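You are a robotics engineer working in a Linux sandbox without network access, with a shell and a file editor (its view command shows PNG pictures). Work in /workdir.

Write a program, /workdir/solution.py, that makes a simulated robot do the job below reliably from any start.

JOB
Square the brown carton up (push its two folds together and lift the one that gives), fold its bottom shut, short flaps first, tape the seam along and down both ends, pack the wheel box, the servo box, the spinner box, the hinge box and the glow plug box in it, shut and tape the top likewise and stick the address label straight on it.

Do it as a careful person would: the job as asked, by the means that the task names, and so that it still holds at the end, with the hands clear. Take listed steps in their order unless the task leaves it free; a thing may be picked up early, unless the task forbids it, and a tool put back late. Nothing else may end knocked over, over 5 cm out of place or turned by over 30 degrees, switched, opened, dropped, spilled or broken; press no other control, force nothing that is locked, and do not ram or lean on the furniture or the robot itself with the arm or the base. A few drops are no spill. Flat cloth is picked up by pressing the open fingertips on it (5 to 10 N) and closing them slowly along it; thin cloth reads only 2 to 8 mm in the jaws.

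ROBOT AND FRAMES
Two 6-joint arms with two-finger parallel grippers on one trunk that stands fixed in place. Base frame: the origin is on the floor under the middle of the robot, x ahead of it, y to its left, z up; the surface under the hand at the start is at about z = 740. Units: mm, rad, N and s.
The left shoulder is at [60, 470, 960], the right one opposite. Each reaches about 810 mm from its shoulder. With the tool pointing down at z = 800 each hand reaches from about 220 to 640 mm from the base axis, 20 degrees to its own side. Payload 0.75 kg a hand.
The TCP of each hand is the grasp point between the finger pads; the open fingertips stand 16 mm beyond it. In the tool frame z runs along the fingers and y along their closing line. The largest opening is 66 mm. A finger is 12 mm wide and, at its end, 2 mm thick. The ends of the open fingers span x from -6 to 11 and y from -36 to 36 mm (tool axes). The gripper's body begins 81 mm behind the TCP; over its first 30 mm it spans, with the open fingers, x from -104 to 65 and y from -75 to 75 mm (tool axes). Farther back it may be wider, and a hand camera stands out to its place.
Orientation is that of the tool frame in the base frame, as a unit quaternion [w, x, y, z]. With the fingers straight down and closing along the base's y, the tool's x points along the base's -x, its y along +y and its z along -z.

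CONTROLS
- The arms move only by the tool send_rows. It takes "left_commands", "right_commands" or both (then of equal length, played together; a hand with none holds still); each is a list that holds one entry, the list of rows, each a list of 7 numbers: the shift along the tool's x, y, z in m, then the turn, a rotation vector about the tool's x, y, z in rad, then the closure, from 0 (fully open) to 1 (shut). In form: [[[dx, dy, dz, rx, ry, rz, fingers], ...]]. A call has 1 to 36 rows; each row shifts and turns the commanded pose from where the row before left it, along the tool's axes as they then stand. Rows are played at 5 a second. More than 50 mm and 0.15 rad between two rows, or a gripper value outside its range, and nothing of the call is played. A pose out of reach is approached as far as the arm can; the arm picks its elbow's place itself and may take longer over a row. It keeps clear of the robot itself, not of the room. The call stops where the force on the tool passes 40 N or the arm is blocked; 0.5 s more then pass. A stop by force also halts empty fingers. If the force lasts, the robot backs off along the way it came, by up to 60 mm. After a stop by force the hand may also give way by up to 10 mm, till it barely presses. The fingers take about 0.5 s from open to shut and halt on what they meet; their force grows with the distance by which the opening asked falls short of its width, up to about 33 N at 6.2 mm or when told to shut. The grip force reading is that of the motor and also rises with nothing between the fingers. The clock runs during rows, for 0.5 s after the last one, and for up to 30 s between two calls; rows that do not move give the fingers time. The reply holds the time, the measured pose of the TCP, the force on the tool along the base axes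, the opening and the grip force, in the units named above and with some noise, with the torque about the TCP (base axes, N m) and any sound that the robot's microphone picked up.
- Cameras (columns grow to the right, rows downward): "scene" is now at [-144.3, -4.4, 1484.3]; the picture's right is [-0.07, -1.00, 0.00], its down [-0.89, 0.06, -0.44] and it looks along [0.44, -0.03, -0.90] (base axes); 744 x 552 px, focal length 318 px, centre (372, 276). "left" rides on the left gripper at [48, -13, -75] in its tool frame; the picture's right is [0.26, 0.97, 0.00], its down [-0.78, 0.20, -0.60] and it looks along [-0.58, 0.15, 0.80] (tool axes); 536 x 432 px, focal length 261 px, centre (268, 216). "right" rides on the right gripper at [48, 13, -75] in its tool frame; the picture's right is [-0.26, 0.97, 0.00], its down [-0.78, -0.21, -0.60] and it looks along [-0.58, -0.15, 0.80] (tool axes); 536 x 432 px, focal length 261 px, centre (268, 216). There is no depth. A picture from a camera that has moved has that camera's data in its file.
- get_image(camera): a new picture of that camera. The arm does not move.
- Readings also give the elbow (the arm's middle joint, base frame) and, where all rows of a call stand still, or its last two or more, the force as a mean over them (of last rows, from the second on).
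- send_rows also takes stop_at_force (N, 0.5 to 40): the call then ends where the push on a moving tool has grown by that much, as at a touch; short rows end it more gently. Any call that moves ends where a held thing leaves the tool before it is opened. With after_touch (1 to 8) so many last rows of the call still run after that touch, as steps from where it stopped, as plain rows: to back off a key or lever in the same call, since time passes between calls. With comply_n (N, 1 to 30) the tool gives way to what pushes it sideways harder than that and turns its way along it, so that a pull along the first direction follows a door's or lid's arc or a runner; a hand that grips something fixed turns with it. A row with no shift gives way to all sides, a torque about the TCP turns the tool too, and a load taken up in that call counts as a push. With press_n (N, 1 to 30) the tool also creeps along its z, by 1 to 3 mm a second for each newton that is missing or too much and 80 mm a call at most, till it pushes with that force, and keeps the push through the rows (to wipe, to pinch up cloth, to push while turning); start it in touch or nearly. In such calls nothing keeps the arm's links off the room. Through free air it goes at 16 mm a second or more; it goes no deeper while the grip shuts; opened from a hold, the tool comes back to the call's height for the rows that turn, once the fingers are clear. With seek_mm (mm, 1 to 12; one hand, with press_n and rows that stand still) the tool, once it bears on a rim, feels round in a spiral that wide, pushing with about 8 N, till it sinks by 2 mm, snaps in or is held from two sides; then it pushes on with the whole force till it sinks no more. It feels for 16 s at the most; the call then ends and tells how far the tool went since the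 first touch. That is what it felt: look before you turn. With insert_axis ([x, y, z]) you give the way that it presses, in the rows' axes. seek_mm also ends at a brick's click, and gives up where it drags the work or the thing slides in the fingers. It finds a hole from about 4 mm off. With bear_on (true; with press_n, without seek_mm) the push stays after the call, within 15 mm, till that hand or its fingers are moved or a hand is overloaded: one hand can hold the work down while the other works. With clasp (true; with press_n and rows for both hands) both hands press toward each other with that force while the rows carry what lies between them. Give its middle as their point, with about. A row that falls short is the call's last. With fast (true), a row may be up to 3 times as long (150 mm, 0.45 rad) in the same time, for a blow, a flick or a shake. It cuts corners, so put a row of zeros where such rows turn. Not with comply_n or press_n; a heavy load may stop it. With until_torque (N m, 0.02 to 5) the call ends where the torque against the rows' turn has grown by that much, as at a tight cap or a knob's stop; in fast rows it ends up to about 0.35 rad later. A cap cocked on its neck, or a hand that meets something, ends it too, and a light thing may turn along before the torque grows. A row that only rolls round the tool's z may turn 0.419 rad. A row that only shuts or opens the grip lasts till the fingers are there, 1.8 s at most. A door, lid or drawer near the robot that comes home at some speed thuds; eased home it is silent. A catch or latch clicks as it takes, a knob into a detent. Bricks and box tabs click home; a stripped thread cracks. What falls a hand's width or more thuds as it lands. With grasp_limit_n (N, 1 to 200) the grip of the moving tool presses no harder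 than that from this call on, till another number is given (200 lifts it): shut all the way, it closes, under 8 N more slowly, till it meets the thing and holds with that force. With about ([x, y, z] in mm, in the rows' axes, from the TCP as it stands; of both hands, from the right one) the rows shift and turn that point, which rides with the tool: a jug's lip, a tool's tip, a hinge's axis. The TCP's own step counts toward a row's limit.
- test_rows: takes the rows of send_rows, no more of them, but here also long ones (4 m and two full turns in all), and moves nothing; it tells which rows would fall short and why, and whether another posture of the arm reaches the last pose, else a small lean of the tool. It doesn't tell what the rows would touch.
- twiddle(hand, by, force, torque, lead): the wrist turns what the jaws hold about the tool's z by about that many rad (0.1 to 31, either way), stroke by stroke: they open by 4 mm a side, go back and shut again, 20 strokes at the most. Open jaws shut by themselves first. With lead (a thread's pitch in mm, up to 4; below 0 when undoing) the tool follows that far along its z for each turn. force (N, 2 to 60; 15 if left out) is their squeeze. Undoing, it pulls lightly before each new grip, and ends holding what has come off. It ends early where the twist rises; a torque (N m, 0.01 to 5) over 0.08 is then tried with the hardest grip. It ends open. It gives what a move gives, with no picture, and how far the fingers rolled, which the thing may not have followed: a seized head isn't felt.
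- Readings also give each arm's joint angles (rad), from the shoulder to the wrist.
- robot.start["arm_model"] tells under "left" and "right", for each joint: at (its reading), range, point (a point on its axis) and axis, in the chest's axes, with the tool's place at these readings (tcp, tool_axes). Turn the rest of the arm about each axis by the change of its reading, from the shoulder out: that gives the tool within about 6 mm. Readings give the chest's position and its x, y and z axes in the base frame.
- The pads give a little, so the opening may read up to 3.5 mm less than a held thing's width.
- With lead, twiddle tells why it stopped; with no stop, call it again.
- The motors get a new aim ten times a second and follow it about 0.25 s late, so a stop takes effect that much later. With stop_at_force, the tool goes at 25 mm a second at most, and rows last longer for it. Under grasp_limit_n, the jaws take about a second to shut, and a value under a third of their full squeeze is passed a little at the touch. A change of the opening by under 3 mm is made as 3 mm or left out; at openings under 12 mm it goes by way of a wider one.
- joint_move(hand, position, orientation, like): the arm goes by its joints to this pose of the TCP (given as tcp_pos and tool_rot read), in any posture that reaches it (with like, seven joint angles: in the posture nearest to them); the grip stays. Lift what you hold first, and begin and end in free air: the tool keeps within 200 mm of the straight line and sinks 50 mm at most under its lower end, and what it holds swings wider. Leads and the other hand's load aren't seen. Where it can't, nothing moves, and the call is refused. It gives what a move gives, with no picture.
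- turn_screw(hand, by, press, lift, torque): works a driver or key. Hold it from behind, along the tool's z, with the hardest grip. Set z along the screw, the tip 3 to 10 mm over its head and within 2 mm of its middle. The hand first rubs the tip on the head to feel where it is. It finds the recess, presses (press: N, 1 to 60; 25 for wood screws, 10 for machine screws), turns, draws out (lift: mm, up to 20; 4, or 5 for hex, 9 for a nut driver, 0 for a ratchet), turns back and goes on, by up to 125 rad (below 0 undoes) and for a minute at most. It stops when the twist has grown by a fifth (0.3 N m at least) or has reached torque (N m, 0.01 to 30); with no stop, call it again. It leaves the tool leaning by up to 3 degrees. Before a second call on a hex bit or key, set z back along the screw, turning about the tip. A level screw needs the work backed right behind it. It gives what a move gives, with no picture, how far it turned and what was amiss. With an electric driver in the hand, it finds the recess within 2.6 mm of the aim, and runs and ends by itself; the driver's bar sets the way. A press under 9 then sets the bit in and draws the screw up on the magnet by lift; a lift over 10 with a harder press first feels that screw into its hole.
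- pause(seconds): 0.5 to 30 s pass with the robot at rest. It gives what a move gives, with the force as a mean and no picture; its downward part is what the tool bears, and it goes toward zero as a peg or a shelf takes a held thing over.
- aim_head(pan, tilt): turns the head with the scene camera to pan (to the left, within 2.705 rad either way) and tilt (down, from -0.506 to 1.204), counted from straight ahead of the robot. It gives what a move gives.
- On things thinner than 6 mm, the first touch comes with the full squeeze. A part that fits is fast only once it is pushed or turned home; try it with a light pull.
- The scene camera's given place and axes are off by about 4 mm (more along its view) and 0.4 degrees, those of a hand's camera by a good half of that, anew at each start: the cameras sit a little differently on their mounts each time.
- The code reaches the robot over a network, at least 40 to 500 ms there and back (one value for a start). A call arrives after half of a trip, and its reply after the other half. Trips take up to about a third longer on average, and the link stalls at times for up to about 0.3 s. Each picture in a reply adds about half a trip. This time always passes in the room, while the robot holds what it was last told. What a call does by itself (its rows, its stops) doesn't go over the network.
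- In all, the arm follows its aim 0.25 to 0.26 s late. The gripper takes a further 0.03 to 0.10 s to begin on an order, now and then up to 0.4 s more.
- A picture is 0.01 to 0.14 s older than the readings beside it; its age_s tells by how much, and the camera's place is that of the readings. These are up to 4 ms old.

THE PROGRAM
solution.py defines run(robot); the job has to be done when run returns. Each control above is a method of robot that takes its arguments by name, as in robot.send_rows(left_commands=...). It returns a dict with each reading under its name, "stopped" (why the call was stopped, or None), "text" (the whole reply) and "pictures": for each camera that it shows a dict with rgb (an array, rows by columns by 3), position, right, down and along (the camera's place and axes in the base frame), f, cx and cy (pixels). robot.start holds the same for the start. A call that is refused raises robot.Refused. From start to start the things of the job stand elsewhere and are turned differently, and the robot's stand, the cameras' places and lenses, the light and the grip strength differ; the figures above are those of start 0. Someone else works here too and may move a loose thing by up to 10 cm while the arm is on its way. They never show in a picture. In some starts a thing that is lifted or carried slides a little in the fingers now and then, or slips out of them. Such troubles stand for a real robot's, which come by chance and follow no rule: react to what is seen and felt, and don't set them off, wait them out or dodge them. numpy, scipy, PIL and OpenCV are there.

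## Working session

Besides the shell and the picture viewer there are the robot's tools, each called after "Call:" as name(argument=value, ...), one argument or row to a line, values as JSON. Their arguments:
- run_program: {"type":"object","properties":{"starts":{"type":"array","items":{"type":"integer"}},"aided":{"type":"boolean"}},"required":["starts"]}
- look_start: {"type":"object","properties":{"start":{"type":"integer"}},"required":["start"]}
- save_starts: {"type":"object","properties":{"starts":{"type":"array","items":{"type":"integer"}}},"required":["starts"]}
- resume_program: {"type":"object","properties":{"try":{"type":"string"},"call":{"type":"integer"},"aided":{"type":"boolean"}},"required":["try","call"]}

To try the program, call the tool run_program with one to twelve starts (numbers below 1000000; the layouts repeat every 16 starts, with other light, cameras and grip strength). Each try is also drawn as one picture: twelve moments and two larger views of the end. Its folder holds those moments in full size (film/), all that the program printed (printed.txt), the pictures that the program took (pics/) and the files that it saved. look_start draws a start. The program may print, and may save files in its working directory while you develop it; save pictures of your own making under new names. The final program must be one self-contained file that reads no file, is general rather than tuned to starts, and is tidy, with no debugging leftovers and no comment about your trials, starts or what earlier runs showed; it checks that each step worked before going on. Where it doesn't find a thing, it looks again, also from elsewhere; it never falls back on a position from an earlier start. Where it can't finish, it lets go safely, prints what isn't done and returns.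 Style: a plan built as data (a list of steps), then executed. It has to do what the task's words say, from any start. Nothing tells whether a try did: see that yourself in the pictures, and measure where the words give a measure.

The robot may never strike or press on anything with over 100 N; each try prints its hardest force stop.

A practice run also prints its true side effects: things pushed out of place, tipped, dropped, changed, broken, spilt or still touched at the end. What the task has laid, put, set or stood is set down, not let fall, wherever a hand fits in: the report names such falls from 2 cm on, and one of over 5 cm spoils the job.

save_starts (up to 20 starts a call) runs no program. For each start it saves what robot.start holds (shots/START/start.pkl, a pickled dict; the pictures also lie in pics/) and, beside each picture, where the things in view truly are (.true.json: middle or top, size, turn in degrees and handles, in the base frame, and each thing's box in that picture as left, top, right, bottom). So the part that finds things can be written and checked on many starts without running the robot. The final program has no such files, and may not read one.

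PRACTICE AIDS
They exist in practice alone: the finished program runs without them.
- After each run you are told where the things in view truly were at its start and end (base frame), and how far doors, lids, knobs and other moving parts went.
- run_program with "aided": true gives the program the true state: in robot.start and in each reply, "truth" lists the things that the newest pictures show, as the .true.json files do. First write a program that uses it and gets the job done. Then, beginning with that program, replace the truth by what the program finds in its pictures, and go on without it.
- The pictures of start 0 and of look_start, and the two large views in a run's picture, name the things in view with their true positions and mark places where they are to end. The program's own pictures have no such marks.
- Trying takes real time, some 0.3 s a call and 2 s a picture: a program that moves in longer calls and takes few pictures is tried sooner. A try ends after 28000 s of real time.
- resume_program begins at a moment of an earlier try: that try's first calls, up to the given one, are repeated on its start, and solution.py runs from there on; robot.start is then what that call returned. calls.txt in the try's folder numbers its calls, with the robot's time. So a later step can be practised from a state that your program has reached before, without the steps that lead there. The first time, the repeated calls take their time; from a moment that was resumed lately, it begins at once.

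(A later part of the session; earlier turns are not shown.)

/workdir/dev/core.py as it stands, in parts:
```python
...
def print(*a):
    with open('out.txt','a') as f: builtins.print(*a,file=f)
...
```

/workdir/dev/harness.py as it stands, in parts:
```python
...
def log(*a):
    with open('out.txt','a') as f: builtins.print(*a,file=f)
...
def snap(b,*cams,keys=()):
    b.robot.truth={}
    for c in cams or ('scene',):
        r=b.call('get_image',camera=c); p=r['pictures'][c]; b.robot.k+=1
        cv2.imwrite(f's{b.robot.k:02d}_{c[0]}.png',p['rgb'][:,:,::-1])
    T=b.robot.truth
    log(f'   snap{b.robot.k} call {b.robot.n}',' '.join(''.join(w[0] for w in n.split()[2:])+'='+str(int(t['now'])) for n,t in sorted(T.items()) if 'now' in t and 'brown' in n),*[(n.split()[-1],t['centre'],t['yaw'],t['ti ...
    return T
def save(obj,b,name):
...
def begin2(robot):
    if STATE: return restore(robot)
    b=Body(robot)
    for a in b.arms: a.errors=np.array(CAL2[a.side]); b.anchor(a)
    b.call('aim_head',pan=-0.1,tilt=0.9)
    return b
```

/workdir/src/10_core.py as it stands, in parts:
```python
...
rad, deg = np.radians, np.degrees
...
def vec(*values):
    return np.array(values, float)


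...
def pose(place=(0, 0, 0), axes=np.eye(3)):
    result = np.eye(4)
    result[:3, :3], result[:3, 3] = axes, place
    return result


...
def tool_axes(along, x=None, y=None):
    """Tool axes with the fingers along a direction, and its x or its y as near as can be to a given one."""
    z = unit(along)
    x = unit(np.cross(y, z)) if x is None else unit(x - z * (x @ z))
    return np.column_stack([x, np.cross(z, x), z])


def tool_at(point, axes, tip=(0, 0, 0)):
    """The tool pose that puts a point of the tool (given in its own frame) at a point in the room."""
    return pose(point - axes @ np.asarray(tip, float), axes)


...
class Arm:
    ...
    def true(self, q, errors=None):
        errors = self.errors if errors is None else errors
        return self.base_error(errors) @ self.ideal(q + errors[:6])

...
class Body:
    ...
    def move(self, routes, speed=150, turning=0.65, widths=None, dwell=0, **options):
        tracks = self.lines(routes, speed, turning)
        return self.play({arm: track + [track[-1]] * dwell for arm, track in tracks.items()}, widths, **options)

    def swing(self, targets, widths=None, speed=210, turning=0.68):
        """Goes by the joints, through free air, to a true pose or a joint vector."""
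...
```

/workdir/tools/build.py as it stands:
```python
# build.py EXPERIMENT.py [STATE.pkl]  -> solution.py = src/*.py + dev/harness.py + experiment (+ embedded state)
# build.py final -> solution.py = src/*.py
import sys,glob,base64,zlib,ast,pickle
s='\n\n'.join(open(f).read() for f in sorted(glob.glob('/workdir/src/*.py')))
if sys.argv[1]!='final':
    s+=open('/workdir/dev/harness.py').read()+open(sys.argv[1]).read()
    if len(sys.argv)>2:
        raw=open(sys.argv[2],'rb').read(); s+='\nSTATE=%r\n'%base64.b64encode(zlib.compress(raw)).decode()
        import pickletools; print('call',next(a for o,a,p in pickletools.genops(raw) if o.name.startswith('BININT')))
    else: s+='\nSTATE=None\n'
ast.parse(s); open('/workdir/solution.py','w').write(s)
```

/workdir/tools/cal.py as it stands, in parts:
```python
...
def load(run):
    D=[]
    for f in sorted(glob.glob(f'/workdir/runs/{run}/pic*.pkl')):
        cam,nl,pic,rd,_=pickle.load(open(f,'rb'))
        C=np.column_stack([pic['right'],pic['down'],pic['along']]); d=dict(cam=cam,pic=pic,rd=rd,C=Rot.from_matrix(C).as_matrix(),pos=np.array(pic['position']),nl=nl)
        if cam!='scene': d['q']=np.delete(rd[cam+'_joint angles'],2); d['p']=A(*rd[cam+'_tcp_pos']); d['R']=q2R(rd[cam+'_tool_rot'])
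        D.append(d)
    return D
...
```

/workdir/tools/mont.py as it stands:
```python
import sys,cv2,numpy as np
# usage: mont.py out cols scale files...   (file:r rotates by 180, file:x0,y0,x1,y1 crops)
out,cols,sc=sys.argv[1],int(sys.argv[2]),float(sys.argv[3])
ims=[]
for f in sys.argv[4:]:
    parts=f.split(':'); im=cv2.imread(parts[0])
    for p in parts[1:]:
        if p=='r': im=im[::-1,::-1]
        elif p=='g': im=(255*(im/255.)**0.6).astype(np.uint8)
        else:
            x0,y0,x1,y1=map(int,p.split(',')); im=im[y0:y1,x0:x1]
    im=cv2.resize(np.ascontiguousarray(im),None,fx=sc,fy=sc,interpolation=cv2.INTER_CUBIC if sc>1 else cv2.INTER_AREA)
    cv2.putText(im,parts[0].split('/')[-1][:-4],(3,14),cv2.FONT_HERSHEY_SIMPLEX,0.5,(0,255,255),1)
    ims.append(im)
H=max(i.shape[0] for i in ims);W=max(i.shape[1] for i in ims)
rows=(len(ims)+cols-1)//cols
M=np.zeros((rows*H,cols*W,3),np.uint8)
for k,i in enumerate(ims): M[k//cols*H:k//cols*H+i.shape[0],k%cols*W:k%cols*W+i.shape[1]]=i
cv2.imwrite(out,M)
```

Call:
resume_program(
  try="010_start2",
  call=10,
  aided=true,
)

```text
start 2: the program ran to its end; ended at 27 s after 25 calls; force stops 0; side effects: sc carton is still touched; sc carton right is still touched; sc carton left is still touched; picture: runs/011_start2/film.png
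truly, at the start (base frame, mm): brown carton middle [420.0, -10.0, 742.0], turned -90.0 degrees; wheel box middle [407.0, 209.0, 753.0], turned 68.0 degrees; brown carton inside top [375.0, -10.0, 818.0], turned -90.0 degrees; servo box middle [318.0, 365.0, 755.0], turned -176.0 degrees; spinner box middle [278.0, 212.0, 760.0], turned 89.0 degrees; hinge box middle [498.0, 342.0, 750.0], turned -34.0 degrees; glow plug box middle [283.0, 283.0, 751.0], turned 179.0 degrees; address label middle [555.0, -375.0, 815.0], turned -90.0 degrees; brown carton front bottom flap middle [331.0, -10.0, 742.0], turned to 0.0 degrees (shut 90.0, open 0.0); brown carton left bottom flap middle [335.0, 25.0, 748.0], turned to 0.0 degrees (shut 90.0, open 0.0); brown carton back bottom flap middle [331.0, -160.0, 751.0], turned to 0.0 degrees (shut 90.0, open 0.0); brown carton left wall middle [420.0, 25.0, 748.0], turned to 2.0 degrees (shut 90.0, open 0.0); brown carton back wall middle [420.0, -160.0, 751.0], turned to 178.0 degrees (shut 90.0, open 0.0); brown carton left top flap middle [505.0, 25.0, 748.0], turned to 0.0 degrees (shut 90.0, open 0.0); brown carton front top flap middle [509.0, -10.0, 742.0], turned to 0.0 degrees (shut 90.0, open 0.0); brown carton back top flap middle [509.0, -160.0, 751.0], turned to 0.0 degrees (shut 90.0, open 0.0)
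truly, at the end (base frame, mm): brown carton middle [429.0, -12.0, 752.0], turned -91.0 degrees; wheel box middle [407.0, 209.0, 753.0], turned 68.0 degrees; brown carton inside top [385.0, -4.0, 828.0], turned -91.0 degrees; servo box middle [318.0, 365.0, 755.0], turned -176.0 degrees; spinner box middle [278.0, 212.0, 760.0], turned 89.0 degrees; hinge box middle [498.0, 342.0, 750.0], turned -34.0 degrees; glow plug box middle [283.0, 283.0, 751.0], turned 179.0 degrees; address label middle [555.0, -375.0, 815.0], turned -90.0 degrees; brown carton left wall middle [430.0, 23.0, 755.0], turned to 2.0 degrees (shut 90.0, open 0.0); brown carton right wall middle [425.0, -196.0, 771.0], turned to 2.0 degrees (shut 90.0, open 0.0); brown carton left bottom flap middle [345.0, 25.0, 755.0], turned to 0.0 degrees (shut 90.0, open 0.0); brown carton left top flap middle [515.0, 21.0, 755.0], turned to 0.0 degrees (shut 90.0, open 0.0); brown carton back wall middle [426.0, -161.0, 774.0], turned to 178.0 degrees (shut 90.0, open 0.0); brown carton right bottom flap middle [340.0, -194.0, 771.0], turned to -0.0 degrees (shut 90.0, open 0.0); brown carton front bottom flap middle [340.0, -10.0, 752.0], turned to 0.1 degrees (shut 90.0, open 0.0); brown carton back top flap middle [514.0, -163.0, 774.0], turned to 0.0 degrees (shut 90.0, open 0.0)
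truly, parts that move: brown carton front bottom flap turns from 90 (shut) to 0 (open) degrees: 0 at the start, 0 to 0.1 on the way, 0.1 at the end; brown carton left bottom flap turns from 90 (shut) to 0 (open) degrees: 0 at the start, 0 to 0 on the way, 0 at the end; brown carton back bottom flap turns from 90 (shut) to 0 (open) degrees: 0 at the start, 0 to 0 on the way, 0 at the end; brown carton left wall turns from 90 (shut) to 0 (open) degrees: 2 at the start, 2 to 2 on the way, 2 at the end; brown carton back wall turns from 90 (shut) to 0 (open) degrees: 178 at the start, 178 to 178 on the way, 178 at the end; brown carton left top flap turns from 90 (shut) to 0 (open) degrees: 0 at the start, 0 to 0 on the way, 0 at the end; brown carton front top flap turns from 90 (shut) to 0 (open) degrees: 0 at the start, 0 to 0.1 on the way, 0.1 at the end; brown carton back top flap turns from 90 (shut) to 0 (open) degrees: 0 at the start, 0 to 0 on the way, 0 at the end
```

```bash
cd /workdir; cat runs/011_start2/out.txt; cat runs/009_start2/out.txt | cut -c1-170; cat dev/e5.py | tail -25
```

```text
 11    11s l goal [420. 101. 757.] err [ 5.1  6.4 -0.3] 0.8 F [-9.3 16.  10.4] w 0.0 g 25.3 
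 11    11s r goal [ 420. -272.  757.] err [ 4.7 -8.3 -0.4] 0.7 F [ -7.6 -13.    8. ] w 0.0 g 25.5 
   snap1 call 12 bbf=0 btf=0 bw=178 fbf=0 ftf=0 lbf=0 ltf=0 lw=2 ('carton', [424.0, -11.0, 742.0], -91.0, 0)
 13    13s l goal [420.  98. 757.] err [ 6.  10.3 -0.4] 0.7 F [-9.4 18.5 10.2] w 0.0 g 25.9 
 13    13s r goal [ 420. -268.  757.] err [  6.7 -12.6  -0.4] 1.2 F [ -8.7 -16.5  10.6] w 0.0 g 25.5 
   snap2 call 14 bbf=0 btf=0 bw=178 fbf=0 ftf=0 lbf=0 ltf=0 lw=2 ('carton', [425.0, -11.0, 742.0], -90.0, 0)
 15    14s l goal [420.  93. 757.] err [ 7.3 14.1 -0.5] 1.0 F [-10.6  24.3  13.4] w 0.0 g 25.5 
 15    14s r goal [ 420. -264.  757.] err [  7.4 -16.6  -0.6] 1.5 F [ -7.8 -22.2  14.8] w 0.0 g 25.4 
   snap3 call 16 bbf=0 btf=0 bw=178 fbf=0 ftf=0 lbf=0 ltf=0 lw=2 ('carton', [427.0, -11.0, 742.0], -91.0, 0)
 17    16s l goal [420.  90. 757.] err [ 8.4 17.  -0.5] 1.1 F [-12.6  28.8  15.3] w 0.0 g 25.5 
 17    16s r goal [ 420. -261.  757.] err [  8.1 -19.7  -0.8] 1.6 F [-10.  -24.7  17.1] w 0.0 g 25.5 
   snap4 call 18 bbf=0 btf=0 bw=178 fbf=0 ftf=0 lbf=0 ltf=0 lw=2 ('carton', [428.0, -11.0, 742.0], -91.0, 0)
   snap6 call 20 btf=0 bw=178 fbf=0 lbf=0 ltf=0 lw=2 rbf=0 rw=2 ('carton', [428.0, -11.0, 742.0], -91.0, 0)
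 21    18s r goal [ 420. -261.  760.] err [  8.2 -19.7  -3.7] 1.9 F [ -0.9 -18.6  -1.6] w 0.0 g 25.1 
   snap7 call 22 btf=0 bw=178 fbf=0 lbf=0 ltf=0 lw=2 rbf=0 rw=2 ('carton', [429.0, -11.0, 742.0], -91.0, 0)
 23    19s r goal [ 420. -261.  764.] err [  6.4 -20.   -6.3] 1.9 F [  6.2 -17.   -7. ] w 0.0 g 25.0 
   snap8 call 24 btf=0 bw=178 fbf=0 lbf=0 ltf=0 lw=2 rbf=0 rw=2 ('carton', [428.0, -12.0, 742.0], -91.0, 0)
 25    20s r goal [ 420. -261.  769.] err [  5.4 -20.1  -7.8] 1.9 F [  3.1 -18.7  -5.2] w 0.0 g 25.4 
   snap9 call 26 btf=0 bw=178 fbf=0 lbf=0 ltf=0 lw=2 rbf=0 rw=2 ('carton', [428.0, -12.0, 743.0], -91.0, 1)
 27    22s r goal [ 420. -261.  774.] err [  5.9 -20.3  -6.8] 2.2 F [  5.2 -18.7  -4.8] w 0.0 g 25.0 
   snap10 call 28 btf=0 bw=178 fbf=0 lbf=0 ltf=0 lw=2 rbf=0 rw=2 ('carton', [429.0, -12.0, 745.0], -91.0, 2)
 29    24s r goal [ 420. -261.  784.] err [  6.6 -19.7  -5.5] 2.1 F [  5.1 -17.2  -5.1] w 0.0 g 25.5 
   snap11 call 30 btf=0 bw=178 fbf=0 lbf=0 ltf=0 lw=2 rbf=0 rw=2 ('carton', [429.0, -12.0, 748.0], -91.0, 3)
 31    25s r goal [ 420. -261.  794.] err [  6.4 -19.2  -4.3] 2.0 F [  5.3 -15.6  -4.2] w 0.0 g 25.3 
   snap12 call 32 bw=178 fbf=0 ftf=0 lbf=0 ltf=0 lw=2 rbf=0 rw=2 ('carton', [429.0, -12.0, 752.0], -91.0, 5)
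   snap15 call 35 btf=0 bw=178 fbf=0 lbf=0 ltf=0 lw=2 rbf=0 rw=2 ('carton', [429.0, -12.0, 752.0], -91.0, 5)
  4     6s l goal [420. 122. 815.] err [ 0.6  1.7 -1.3] 0.3 F [1.2 0.3 2.2] w 0.0 g 25.8 
  4     6s r goal [ 420. -274.  837.] err [ 3.7 -0.6 -0.1] 0.5 F [ 1.4 -0.5  2.1] w 66.1 g 0.1 
  5     7s l goal [420. 122. 765.] err [ 0.4  0.5 -2. ] 0.3 F [-1.1  1.   1.9] w 0.0 g 25.3 
  5     7s r goal [ 420. -274.  787.] err [ 3.  -1.1  1. ] 0.2 F [-4.3 -1.4  2.8] w 66.1 g 0.1 
  6     8s l goal [420. 122. 759.] err [ 0.8  0.5 -1.9] 0.5 F [-3.8  2.9  2.2] w 0.0 g 24.8 
  6     8s r goal [ 420. -274.  781.] err [ 3.8 -1.7  1.1] 0.4 F [-4.4 -0.8  3.4] w 66.1 g 0.0 
  7     9s l goal [420. 122. 755.] err [ 0.8  0.  -0.7] 0.3 F [-3.7  4.1  2.8] w 0.0 g 25.6 
  7     9s r goal [ 420. -274.  777.] err [ 3.5 -1.4  1.2] 0.4 F [-5.3 -3.5  4.9] w 65.8 g 0.1 
  8    10s l goal [420. 122. 751.] err [ 1.7 -0.7  2.9] 0.5 F [-9.7  9.  10.9] w 0.0 g 25.4 
  8    10s r goal [ 420. -274.  773.] err [ 3.9 -1.6  4.8] 0.5 F [-9.1 -6.8 13.1] w 65.5 g 0.1 
== saved touch at call 8 t 10.1
  9    11s l goal [420. 118. 758.] err [ 0.3  1.8 -2.8] 0.3 F [ 0.   0.8 -3.7] w 0.0 g 25.7 
  9    11s r goal [ 420. -270.  780.] err [ 0.8  0.2 -1.5] 0.5 F [ 5.8  0.4 -4.9] w 66.1 g 0.0 
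 10    13s l goal [420. 112. 757.] err [-1.8  0.3 -1.1] 0.2 F [-4.9  3.7  3.5] w 0.0 g 25.8 
 10    13s r goal [ 420. -261.  779.] err [ 2.5 -1.1 -0.5] 0.3 F [-4.9 -0.8  3.3] w 66.1 g 0.1 
   snap3 call 13 bbf=0 btf=0 bw=178 fbf=0 ftf=0 lbf=0 ltf=0 lw=2 rbf=0 rtf=0 rw=2 ('carton', [420.0, -10.0, 742.0], -90.0, 0)
 14    15s r goal [ 420. -256.  781.] err [ 1.2 -0.  -1.1] 0.3 F [-1.  -1.  -3.5] w 66.1 g 0.1 
   snap4 call 15 bbf=0 bw=178 lbf=0 ltf=0 lw=2 rbf=0 rtf=0 rw=2 ('carton', [420.0, -8.0, 742.0], -90.0, 0)
 16    17s r goal [ 420. -251.  782.] err [ 1.4 -2.  -1.6] 0.5 F [ 0.  -2.5 -5. ] w 66.1 g 0.0 
   snap5 call 17 bbf=0 bw=178 lbf=0 ltf=0 lw=2 rbf=0 rtf=0 rw=2 ('carton', [420.0, -8.0, 743.0], -90.0, 1)
 18    18s r goal [ 420. -246.  784.] err [ 0.5 -1.2 -1.3] 0.6 F [-0.3 -2.2 -4.5] w 66.1 g 0.0 
   snap6 call 19 btf=0 bw=178 lbf=0 ltf=0 lw=2 rbf=0 rtf=0 rw=2 ('carton', [420.0, -7.0, 745.0], -90.0, 1)
 20    20s r goal [ 420. -244.  797.] err [ 0.1 -0.7 -2.5] 0.5 F [ 5.2  0.  -5.6] w 66.1 g 0.1 
 20    20s l goal [420. 112. 757.] err [-0.3 -0.4 -1.4] 0.3 F [-3.   3.6  1.5] w 0.0 g 25.6 
   snap7 call 21 btf=0 bw=178 lbf=0 ltf=0 lw=2 rbf=0 rtf=0 rw=2 ('carton', [420.0, -7.0, 749.0], -90.0, 4)
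 22    21s r goal [ 420. -240.  816.] err [ 0.1 -1.3 -3.2] 0.5 F [ 5.1  0.3 -5.7] w 66.1 g 0.1 
 22    21s l goal [420. 112. 757.] err [-0.2 -0.4 -1.6] 0.3 F [-2.1  3.7  3.1] w 0.0 g 25.3 
   snap8 call 23 btf=0 bw=178 lbf=0 ltf=0 lw=2 rbf=0 rtf=0 rw=2 ('carton', [420.0, -7.0, 754.0], -90.0, 7)
 24    23s r goal [ 420. -227.  846.] err [ 1.2 -1.5 -1.2] 0.5 F [-0.5 -1.3 -3.9] w 66.1 g 0.1 
 24    23s l goal [420. 112. 757.] err [-0.2 -0.6 -1.7] 0.3 F [-2.6  3.8  1.7] w 0.0 g 25.5 
   snap9 call 25 btf=0 bw=178 lbf=0 ltf=0 lw=2 rbf=0 rtf=0 rw=2 ('carton', [420.0, -5.0, 765.0], -90.0, 12)
 26    25s r goal [ 420. -205.  874.] err [-0.9 -0.7 -0.7] 0.3 F [-1.2 -1.6 -4.6] w 66.1 g 0.1 
 26    25s l goal [420. 112. 757.] err [-0.1 -0.6 -1.9] 0.3 F [-1.8  1.7  2.2] w 0.0 g 25.6 
   snap10 call 27 bbf=0 bw=178 lbf=0 ltf=0 lw=2 rbf=0 rtf=0 rw=2 ('carton', [420.0, -3.0, 776.0], -90.0, 18)
 28    27s r goal [ 420. -177.  896.] err [ 1.1 -1.5 -1.3] 0.4 F [ 0.7 -0.7 -4.2] w 66.1 g 0.1 
 28    27s l goal [420. 112. 757.] err [-0.1 -0.3 -2.1] 0.3 F [-1.6  1.9  2. ] w 0.0 g 25.5 
   snap11 call 29 bbf=0 btf=0 bw=178 lbf=0 lw=2 rbf=0 rtf=0 rw=2 ('carton', [420.0, 1.0, 786.0], -90.0, 24)
 30    29s r goal [ 420. -145.  909.] err [ 0.8 -1.4 -1.2] 0.2 F [-5.4 -3.4  1.3] w 66.1 g 0.1 
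 30    29s l goal [420. 112. 757.] err [-0.3  0.3 -3. ] 0.5 F [ 0.6 -0.4  1.6] w 0.0 g 25.4 
   snap12 call 31 bbf=0 btf=0 bw=178 lbf=0 lw=2 rbf=0 rtf=0 rw=2 ('carton', [420.0, 5.0, 794.0], -90.0, 28)
 32    31s r goal [ 420. -110.  914.] err [ 16.6 -17.9   8.5] 2.7 F [ -4.7 -28.4  13.8] w 66.1 g 0.0 
 32    31s l goal [420. 116. 754.] err [6.8 5.7 4.4] 1.2 F [-6.5 11.1 22.6] w 0.0 g 25.3 
   snap13 call 33 bbf=0 btf=0 bw=177 lbf=0 lw=2 rbf=0 rtf=0 rw=2 ('carton', [431.0, 14.0, 804.0], -90.0, 31)
   TEXT 34 ['stopped in row 3 (right hand): the force on the tool passed its limit at 41 N (the readings are from after the stop); the commanded pose is now the measured 
 34    33s r goal [420. -86. 912.] err [ 25.4 -41.9  14.9] 4.0 F [2.  1.9 0.1] w 66.1 g 0.0 STOP
 34    33s l goal [420. 118. 752.] err [ 9.7  5.5 13.6] 8.0 F [-2.2  2.5  6.8] w 0.0 g 26.0 STOP
   snap14 call 35 bbf=0 btf=0 bw=175 lbf=0 lw=4 rbf=0 rtf=0 rw=4 ('carton', [435.0, 13.0, 807.0], -89.0, 29)
 36    34s r goal [ 420. -190.  967.] err [2.  0.9 7. ] 0.9 F [ 5.  3. -1.] w 66.1 g 0.1 
   snap15 call 37 bbf=0 btf=0 bw=176 lbf=0 lw=3 rbf=0 rtf=0 rw=3 ('carton', [427.0, -18.0, 805.0], -93.0, 35)
   snap16 call 39 bbf=0 btf=0 bw=176 lbf=0 lw=3 rbf=0 rtf=0 rw=3 ('carton', [426.0, -18.0, 805.0], -93.0, 35)
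def run(robot):
    b=B(robot); rng=np.random.default_rng(1)
    for k in range(3):
        for h in SG:
            q=[A(.75,.35,1.45,0.2,1.0,0.1),A(.3,.0,1.9,-.6,1.0,0.5),A(.6,.7,0.8,0.8,1.0,-0.5)][k]
            p,R=fk(h,q); print(p)
            b.last=robot.joint_move(hand=h,position=p.tolist(),orientation=R2q(R),like=np.insert(q,2,0).tolist()); b.cmd[h]=(p,R); b.q[h]=q
            print('JM',(b.joints(h)-q)*1000,b.last['t'],[l for l in b.last['text'].split('\n') if not l.startswith(('t:','left_','right_','left joints','right joints','chest','head','stops so'))])
        q0={h:b.q[h].copy() for h in SG}
        for i in range(24):
            n=int(rng.choice([2,4,8])); amp=rng.choice([.03,.06,.09]); P={}
            for h in SG:
                q=q0[h]+rng.uniform(-amp,amp,6)*[1,.7,.7,1,1,1]; P[h]=[fk(h,b.q[h]+(q-b.q[h])*(j+1)/(n+2)) for j in range(n+2)]
            b.play(P)
            if i%4==0: b.play({h:[b.cmd[h]]*3 for h in SG})
```

```bash
cd /workdir; ls shots/2 shots/2/pics; python3 - <<'E'
import json,glob
seen=set()
for f in sorted(glob.glob('shots/2/pics/*.true.json')):
    d=json.load(open(f))
    for t in (d if isinstance(d,list) else d.get('things',d)):
        if t['name'] in seen: continue
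        seen.add(t['name'])
        if 'box' not in t['name'] or 'wheel' in t['name']: print({k:v for k,v in t.items() if k!='box'})
E
python3 tools/mont.py v/a.png 2 2.2 runs/011_start2/s05_r.png:150,200,536,432 runs/011_start2/s06_l.png:100,200,486,432 runs/011_start2/s14_r.png:150,200,536,432 runs/011_start2/s01_s.png:230,190,480,320
```

```text
shots/2:
pics
start.pkl

shots/2/pics:
000_left.json
000_left.png
000_left.true.json
000_right.json
000_right.png
000_right.true.json
000_scene.json
000_scene.png
000_scene.true.json
{'name': 'brown carton', 'centre': [420.0, -10.0, 742.0], 'size': [220.0, 101.0, 4.0], 'yaw': -90.0, 'tilt': 0, 'foot_top_z': [740.0, 743.0]}
{'name': 'wheel box', 'centre': [407.0, 209.0, 753.0], 'size': [92.0, 50.0, 26.0], 'yaw': 68.0, 'tilt': 0, 'foot_top_z': [740.0, 766.0]}
{'name': 'brown carton inside', 'top': [375.0, -10.0, 818.0], 'size': [208.0, 138.0], 'yaw': -90.0}
{'name': 'address label', 'centre': [555.0, -375.0, 815.0], 'size': [76.0, 114.0, 0.0], 'yaw': -90.0, 'tilt': 0, 'foot_top_z': [814.0, 816.0]}
{'name': 'brown carton front bottom flap', 'centre': [331.0, -10.0, 742.0], 'handles': [[301.0, 26.0, 742.0]], 'moves': 'turns', 'axis': [0.0, 1.0, 0.0], 'pivot': [369.0, -10.0, 742.0], 'now': 0.0, 'shut_open': [90.0, 0.0]}
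{'name': 'brown carton left bottom flap', 'centre': [335.0, 25.0, 748.0], 'handles': [[305.0, 1.0, 749.0]], 'moves': 'turns', 'axis': [0.0, -1.0, 0.03], 'pivot': [373.0, 25.0, 748.0], 'now': 0.0, 'shut_open': [90.0, 0.0]}
{'name': 'brown carton back bottom flap', 'centre': [331.0, -160.0, 751.0], 'handles': [[301.0, -196.0, 751.0]], 'moves': 'turns', 'axis': [0.0, -1.0, 0.0], 'pivot': [369.0, -160.0, 751.0], 'now': 0.0, 'shut_open': [90.0, 0.0]}
{'name': 'brown carton left wall', 'centre': [420.0, 25.0, 748.0], 'moves': 'turns', 'axis': [-1.0, 0.0, 0.0], 'pivot': [420.0, -50.0, 749.0], 'now': 2.0, 'shut_open': [90.0, 0.0]}
{'name': 'brown carton back wall', 'centre': [420.0, -160.0, 751.0], 'moves': 'turns', 'axis': [-1.0, 0.0, 0.0], 'pivot': [420.0, -270.0, 749.0], 'now': 178.0, 'shut_open': [90.0, 0.0]}
{'name': 'brown carton left top flap', 'centre': [505.0, 25.0, 748.0], 'handles': [[535.0, 25.0, 748.0]], 'moves': 'turns', 'axis': [0.0, 1.0, -0.03], 'pivot': [467.0, 25.0, 748.0], 'now': 0.0, 'shut_open': [90.0, 0.0]}
{'name': 'brown carton front top flap', 'centre': [509.0, -10.0, 742.0], 'handles': [[539.0, -10.0, 742.0]], 'moves': 'turns', 'axis': [0.0, -1.0, 0.0], 'pivot': [471.0, -10.0, 742.0], 'now': 0.0, 'shut_open': [90.0, 0.0]}
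{'name': 'brown carton back top flap', 'centre': [509.0, -160.0, 751.0], 'handles': [[539.0, -160.0, 751.0]], 'moves': 'turns', 'axis': [0.0, 1.0, 0.0], 'pivot': [471.0, -160.0, 751.0], 'now': 0.0, 'shut_open': [90.0, 0.0]}
```

View /workdir/v/a.png

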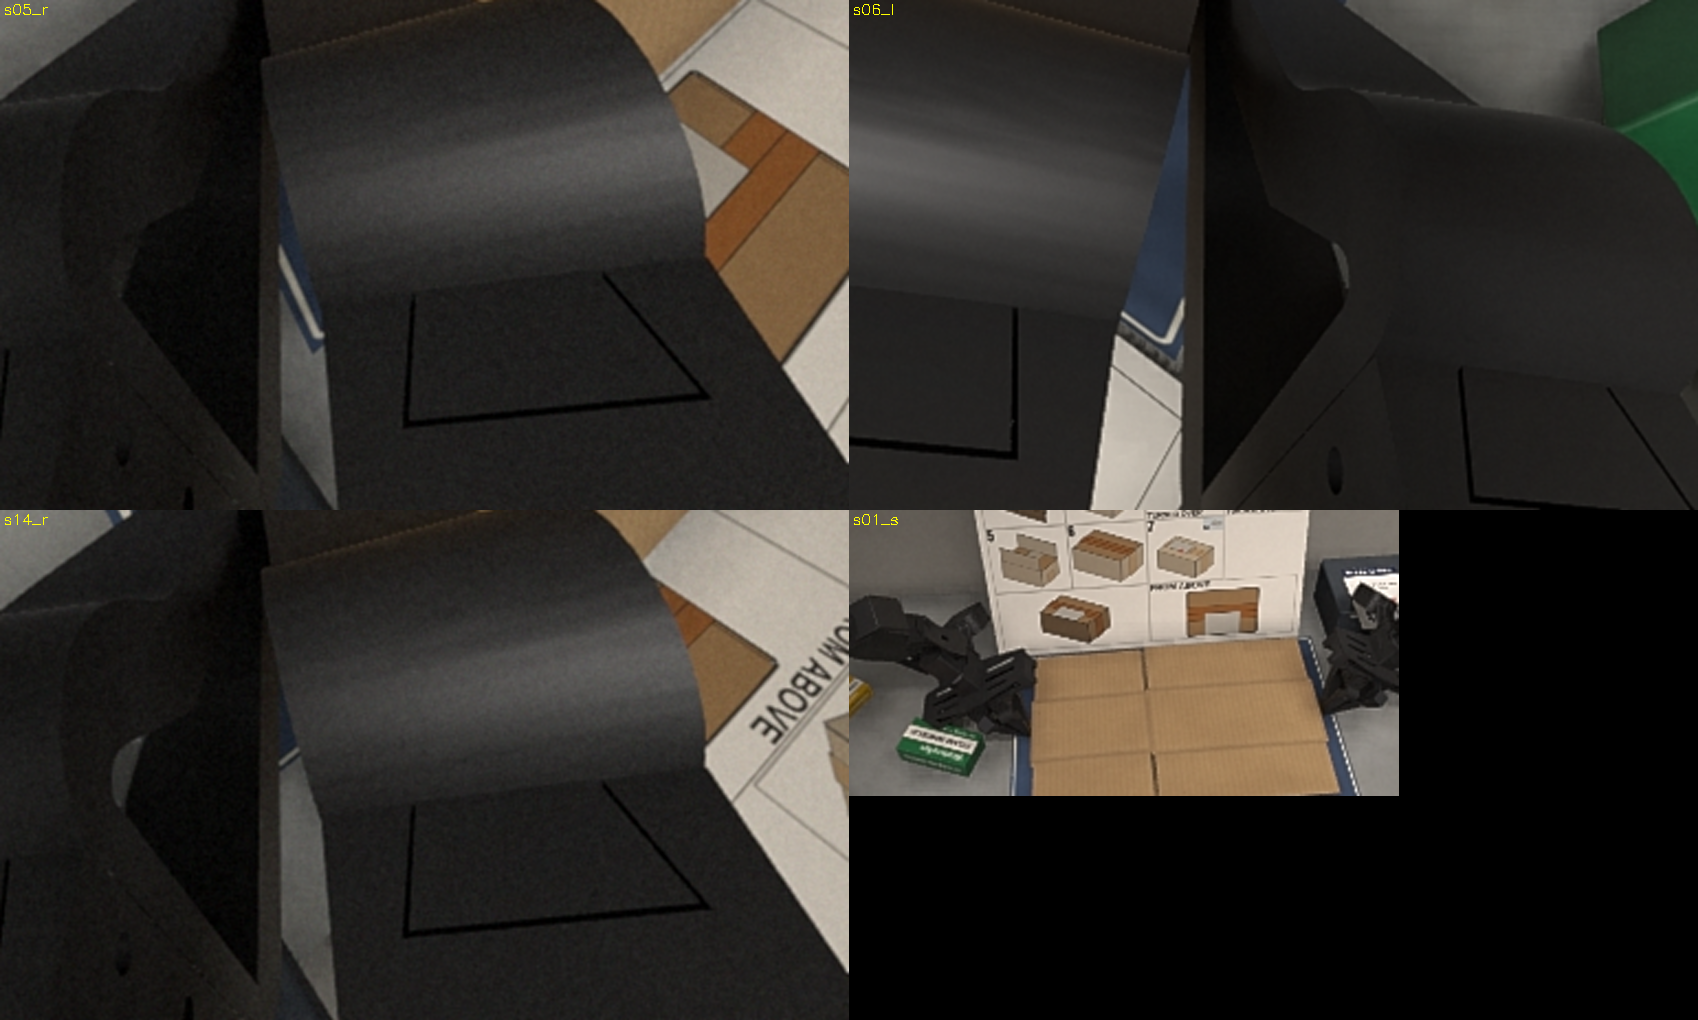

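```bash
cd /workdir
cat > dev/e7.py <<'E'
def experiment(robot):
    b=begin2(robot); L,R=b.arms
    RL=lambda t:tool_axes((0,-np.sin(rad(t)),-np.cos(rad(t))),x=-X); RR=lambda t:tool_axes((0,np.sin(rad(t)),-np.cos(rad(t))),x=-X)
    l=lambda x,y,z,t=30:tool_at(vec(x,y,z),RL(t),(-6,0,17)); r=lambda y,z,t=45,x=400:tool_at(vec(x,y,z),RR(t),(0,-34,17))
    # pictures of the gripper
    cam=lambda p,d:None
    for k,(ax,w) in enumerate([(tool_axes((0,0,-1),x=-X),66),(tool_axes((0,0,-1),x=-Y),66),(tool_axes((0,0,-1),x=-Y),0)]):
        la=tool_axes((0,-.8,-.6),x=-Z) if 0 else tool_axes((0,-np.cos(rad(-15)),-np.sin(rad(-15))),x=Z)
        b.swing({L:pose((380,70,930),la),R:pose((380,-110,880),ax)},widths={L:66,R:w}); snap(b,'left')
        np.save(f'g{k}.npy',np.array([L.at,R.at]))
    b.swing({L:l(288,-40,800),R:r(-280,790)},widths={L:0,R:66})
    b.move({L:l(288,-40,748),R:r(-280,745)}); b.move({L:l(301,-40,747.5),R:r(-276,741.5)},speed=20); snap(b,'left')
    b.move({L:l(301,-40,740)},speed=20); snap(b,'left')
    b.move({R:r(-262,741.5)},speed=20); snap(b,'scene','right')
    save(b,b,'pin')
    for a in (4,8,14,22,30):
        b.move({R:r(-120-141*np.cos(rad(a)),738+141*np.sin(rad(a)))},speed=40); snap(b)
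    snap(b,'right','left')
    for a in (22,14,6):
        b.move({R:r(-120-141*np.cos(rad(a)),738+141*np.sin(rad(a)))},speed=40); snap(b)
E
python3 tools/build.py dev/e7.py
```

```text
(no output)
```

Call:
run_program(
  starts=[2],
  aided=true,
)

```text
start 2: the program ran to its end; ended at 39 s after 36 calls; force stops 0; side effects: none; picture: runs/012_start2/film.png
truly, at the start (base frame, mm): brown carton middle [420.0, -10.0, 742.0], turned -90.0 degrees; wheel box middle [407.0, 209.0, 753.0], turned 68.0 degrees; brown carton inside top [375.0, -10.0, 818.0], turned -90.0 degrees; servo box middle [318.0, 365.0, 755.0], turned -176.0 degrees; spinner box middle [278.0, 212.0, 760.0], turned 89.0 degrees; hinge box middle [498.0, 342.0, 750.0], turned -34.0 degrees; glow plug box middle [283.0, 283.0, 751.0], turned 179.0 degrees; address label middle [555.0, -375.0, 815.0], turned -90.0 degrees; brown carton front bottom flap middle [331.0, -10.0, 742.0], turned to 0.0 degrees (shut 90.0, open 0.0); brown carton left bottom flap middle [335.0, 25.0, 748.0], turned to 0.0 degrees (shut 90.0, open 0.0); brown carton back bottom flap middle [331.0, -160.0, 751.0], turned to 0.0 degrees (shut 90.0, open 0.0); brown carton left wall middle [420.0, 25.0, 748.0], turned to 2.0 degrees (shut 90.0, open 0.0); brown carton back wall middle [420.0, -160.0, 751.0], turned to 178.0 degrees (shut 90.0, open 0.0); brown carton left top flap middle [505.0, 25.0, 748.0], turned to 0.0 degrees (shut 90.0, open 0.0); brown carton front top flap middle [509.0, -10.0, 742.0], turned to 0.0 degrees (shut 90.0, open 0.0); brown carton back top flap middle [509.0, -160.0, 751.0], turned to 0.0 degrees (shut 90.0, open 0.0)
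truly, at the end (base frame, mm): wheel box middle [407.0, 209.0, 753.0], turned 68.0 degrees; brown carton inside top [390.0, 7.0, 819.0], turned -91.0 degrees; servo box middle [318.0, 365.0, 755.0], turned -176.0 degrees; spinner box middle [278.0, 212.0, 760.0], turned 89.0 degrees; hinge box middle [498.0, 342.0, 750.0], turned -34.0 degrees; glow plug box middle [283.0, 283.0, 751.0], turned 179.0 degrees; address label middle [555.0, -375.0, 815.0], turned -90.0 degrees; brown carton front bottom flap middle [346.0, 8.0, 742.0], turned to 0.0 degrees (shut 90.0, open 0.0); brown carton right wall middle [433.0, -178.0, 744.0], turned to 2.0 degrees (shut 90.0, open 0.0); brown carton left bottom flap middle [350.0, 43.0, 748.0], turned to 0.2 degrees (shut 90.0, open 0.0); brown carton right bottom flap middle [348.0, -177.0, 744.0], turned to -0.4 degrees (shut 90.0, open 0.0); brown carton back wall middle [433.0, -143.0, 751.0], turned to 178.0 degrees (shut 90.0, open 0.0); brown carton back bottom flap middle [344.0, -142.0, 751.0], turned to 0.8 degrees (shut 90.0, open 0.0); brown carton right top flap middle [518.0, -179.0, 744.0], turned to 0.1 degrees (shut 90.0, open 0.0); brown carton left wall middle [435.0, 42.0, 748.0], turned to 2.0 degrees (shut 90.0, open 0.0); brown carton back top flap middle [522.0, -144.0, 751.0], turned to 0.3 degrees (shut 90.0, open 0.0)
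truly, parts that move: brown carton front bottom flap turns from 90 (shut) to 0 (open) degrees: 0 at the start, -0.3 to 0.5 on the way, 0 at the end; brown carton left bottom flap turns from 90 (shut) to 0 (open) degrees: 0 at the start, -0.1 to 0.7 on the way, 0.2 at the end; brown carton back bottom flap turns from 90 (shut) to 0 (open) degrees: 0 at the start, 0 to 1.1 on the way, 0.8 at the end; brown carton left wall turns from 90 (shut) to 0 (open) degrees: 2 at the start, 2 to 2 on the way, 2 at the end; brown carton back wall turns from 90 (shut) to 0 (open) degrees: 178 at the start, 178 to 178 on the way, 178 at the end; brown carton left top flap turns from 90 (shut) to 0 (open) degrees: 0 at the start, 0 to 0 on the way, 0 at the end; brown carton front top flap turns from 90 (shut) to 0 (open) degrees: 0 at the start, 0 to 0 on the way, 0 at the end; brown carton back top flap turns from 90 (shut) to 0 (open) degrees: 0 at the start, 0 to 0.3 on the way, 0.3 at the end
```

```bash
cd /workdir; cat $(tools/last)/out.txt | cut -c1-200; ls $(tools/last)
```

```text
  4     8s l goal [380.  70. 930.] err [-1.5 -0.6 -0.5] 0.6 F [1.4 0.  2.1] w 66.1 g 0.0 
  4     8s r goal [ 380. -110.  880.] err [-0.2  0.3 -0.3] 0.2 F [0.9 1.1 2.5] w 66.1 g 0.1 
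   snap1 call 5 bbf=0 btf=0 bw=178 fbf=0 ftf=0 lbf=0 ltf=0 lw=2
  6    11s l goal [380.  70. 930.] err [-1.5  0.1 -2.2] 0.5 F [0.7 0.  1.6] w 66.1 g 0.1 
  6    11s r goal [ 380. -110.  880.] err [-0.3 -0.3 -3.7] 0.6 F [3.1 1.7 2.3] w 66.1 g 0.0 
   snap2 call 7 bbf=0 btf=0 bw=178 fbf=0 ftf=0 lbf=0 ltf=0 lw=2
  8    13s l goal [380.  70. 930.] err [-1.8  0.2 -2.6] 0.5 F [-0.6  0.1  2. ] w 66.1 g 0.0 
  8    13s r goal [ 380. -110.  880.] err [-0.2 -0.7 -4.5] 0.3 F [0.9 0.8 2. ] w 0.0 g 25.9 
   snap3 call 9 bbf=0 btf=0 bw=178 fbf=0 ftf=0 lbf=0 ltf=0 lw=2
 10    18s l goal [282. -31. 815.] err [-1.5 -0.3 -1.7] 0.4 F [ 0.7  0.1 -4. ] w 0.0 g 26.2 
 10    18s r goal [ 400. -268.  826.] err [-0.  -0.7 -2. ] 0.2 F [ 5.9 -0.1 -4.1] w 65.8 g 0.0 
 11    19s l goal [282. -32. 763.] err [-0.5 -1.9 -0.6] 0.2 F [-3.4  5.7  3. ] w 0.0 g 25.9 
 11    19s r goal [ 400. -268.  781.] err [ 1.8 -0.8 -0.5] 0.4 F [-4.8 -1.5  2.8] w 65.8 g 0.1 
 12    21s l goal [295. -31. 762.] err [-0.2 -0.7 -2.4] 0.5 F [-4.6  5.8  3.8] w 0.0 g 25.5 
 12    21s r goal [ 400. -264.  778.] err [1.6 1.  1.3] 0.5 F [-4.5 -1.5  2.9] w 65.8 g 0.1 
   snap4 call 13 bbf=0 btf=0 bw=178 fbf=0 ftf=0 lbf=0 lw=2 rbf=0
 14    22s l goal [295. -32. 755.] err [ 0.  -3.1  3.5] 0.5 F [-4.1  6.4  8.2] w 0.0 g 25.6 
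   snap5 call 15 bbf=0 btf=0 bw=178 fbf=0 ftf=0 lbf=0 lw=2 rbf=0
 16    24s r goal [ 400. -250.  778.] err [ 4.4 -4.7 -0.2] 0.8 F [-4.  -5.8  3. ] w 66.1 g 0.5 
   snap7 call 18 bbf=0 btf=0 bw=178 fbf=0 ftf=0 lbf=0 lw=2 rbf=0 rtf=0 rw=2
== saved pin at call 18 t 24.3
 19    26s r goal [ 400. -249.  784.] err [ 4.2 -5.2 -3.5] 0.7 F [ 5.7 -3.3 -7.8] w 66.1 g 0.4 
   snap8 call 20 bbf=0 btf=0 bw=178 fbf=0 lbf=0 lw=2 rbf=0 rtf=0 rw=2
 21    28s r goal [ 400. -248.  794.] err [ 3.  -6.2 -3.3] 1.0 F [ 7.  -5.7 -7.3] w 66.1 g 0.5 
   snap9 call 22 bbf=0 btf=0 bw=178 fbf=0 lbf=0 lw=2 rbf=0 rtf=0 rw=2
 23    29s r goal [ 400. -245.  808.] err [ 3.6 -7.8 -4.2] 1.3 F [ 6.9 -6.8 -6.5] w 66.1 g 0.2 
   snap10 call 24 bbf=0 btf=0 bw=178 fbf=0 lbf=0 lw=2 rbf=0 rtf=0 rw=2
 25    31s r goal [ 400. -239.  827.] err [ 3.6 -3.7 -1.8] 0.8 F [ 0.5 -3.3 -5.6] w 66.1 g 0.7 
   snap11 call 26 bbf=0 btf=0 bw=178 fbf=0 lbf=0 lw=2 rbf=0 rtf=0 rw=2
 27    33s r goal [ 400. -230.  845.] err [ 2.4 -1.5 -2.9] 0.6 F [-0.2 -2.1 -4.5] w 66.1 g 0.6 
   snap12 call 28 bbf=1 btf=0 bw=178 fbf=0 lbf=0 lw=2 rbf=0 rtf=0 rw=2
   snap14 call 30 bbf=1 btf=0 bw=178 fbf=0 lbf=0 lw=2 rbf=0 rtf=0 rw=2
 31    35s r goal [ 400. -239.  827.] err [-0.3  0.2  0.1] 0.2 F [1.5 0.1 2.7] w 65.8 g 0.0 
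   snap15 call 32 bbf=0 btf=0 bw=178 fbf=0 lbf=0 lw=2 rbf=0 rtf=0 rw=2
 33    37s r goal [ 400. -245.  808.] err [ 0.7  0.6 -0.3] 0.2 F [1.5 0.1 3. ] w 65.8 g 0.2 
   snap16 call 34 bbf=0 btf=0 bw=178 fbf=0 lbf=0 lw=2 rbf=0 rtf=0 rw=2
 35    38s r goal [ 400. -248.  789.] err [ 0.2 -0.8  0.3] 0.3 F [-1.8  0.1  2.7] w 65.8 g 0.1 
   snap17 call 36 bbf=0 btf=0 bw=178 fbf=0 lbf=0 lw=2 rbf=0 rtf=0 rw=2
calls.txt
film
film.png
g0.npy
g1.npy
g2.npy
out.txt
pics
printed.txt
s01_l.png
s02_l.png
s03_l.png
s04_l.png
s05_l.png
s06_s.png
s07_r.png
s08_s.png
s09_s.png
s10_s.png
s11_s.png
s12_s.png
s13_r.png
s14_l.png
s15_s.png
s16_s.png
s17_s.png
solution.py
state_pin.pkl
```

```bash
cd /workdir; d=$(tools/last); python3 tools/mont.py v/a.png 3 1.05 $d/s01_l.png:r:g $d/s02_l.png:r:g $d/s03_l.png:r:g $d/s05_l.png:r $d/s07_r.png:r $d/s13_r.png:r $d/s14_l.png:r $d/s06_s.png:130,90,666,432 $d/s12_s.png:130,90,666,432
```

```text
(no output)
```

View /workdir/v/a.png

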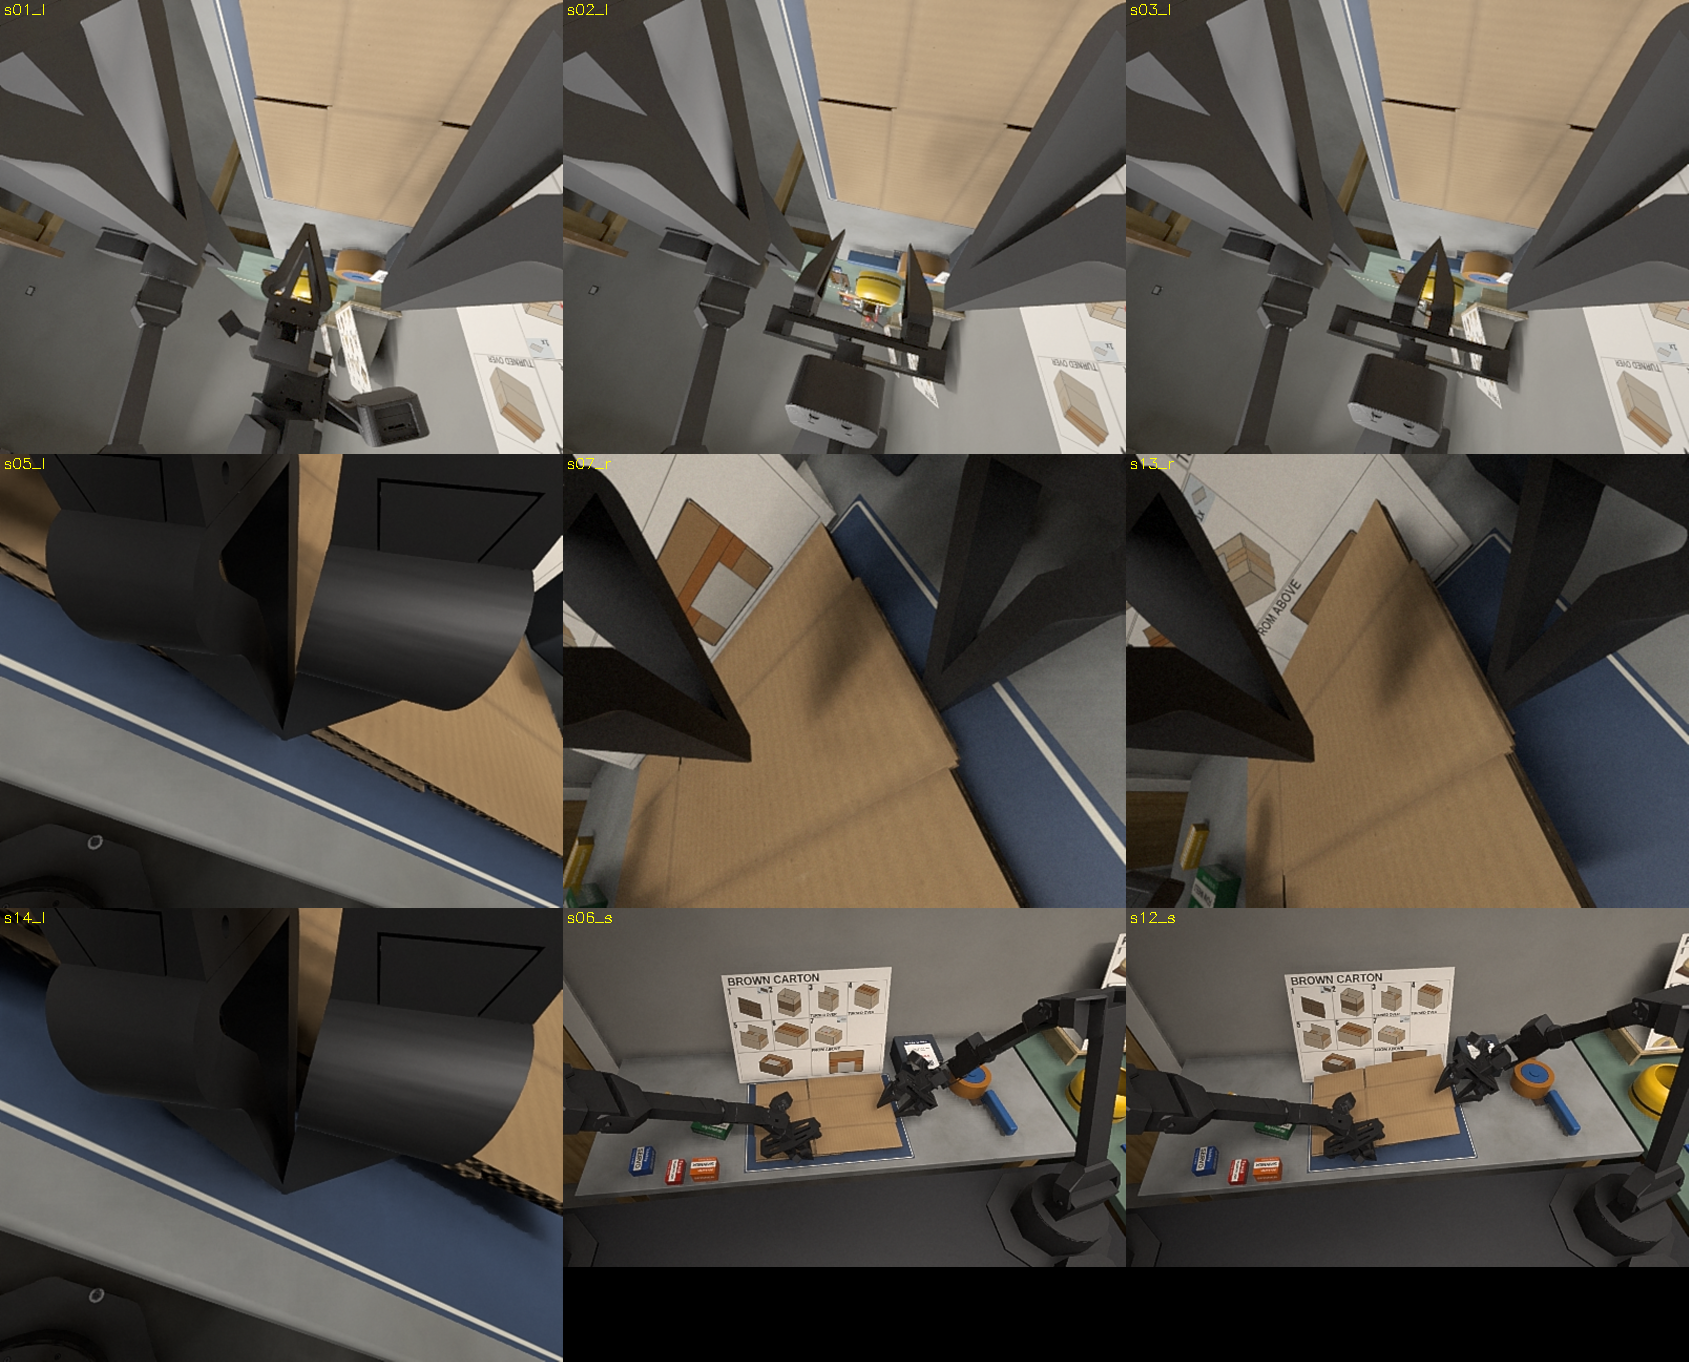

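```bash
cd /workdir
cat > dev/e7.py <<'E'
def experiment(robot):
    b=begin2(robot); L,R=b.arms
    RL=lambda t:tool_axes((np.sin(rad(t)),0,-np.cos(rad(t))),x=Y); RR=lambda t:tool_axes((0,np.sin(rad(t)),-np.cos(rad(t))),x=-X)
    log(RL(45))
    l=lambda x,y,z,t=42:tool_at(vec(x,y,z),RL(t),(0,-34*np.sign(RL(t)[2,1]),17)); r=lambda y,z,t=45,x=400:tool_at(vec(x,y,z),RR(t),(0,-34,17))
    b.swing({L:l(288,-35,800),R:r(-280,790)},widths={L:66,R:66})
    b.move({L:l(288,-35,748),R:r(-280,745)}); b.move({R:r(-275,741)},speed=20); b.move({L:l(296,-35,747),R:r(-266,741)},speed=20); snap(b,'left')
    b.move({L:l(300,-35,745)},speed=20); snap(b,'left')
    b.move({L:l(302,-35,739)},speed=20); snap(b,'scene','left','right')
    save(b,b,'pin')
    c=lambda a:r(-120-150*np.cos(rad(a))+4,743.5+150*np.sin(rad(a))-7.5)
    for a in (4,6,9,12,16):
        b.move({R:c(a),L:L.goal},speed=40); snap(b)
    snap(b,'right','left')
    for a in (12,9,6,2):
        b.move({R:c(a)},speed=40); snap(b)
E
python3 tools/build.py dev/e7.py
```

```text
(no output)
```

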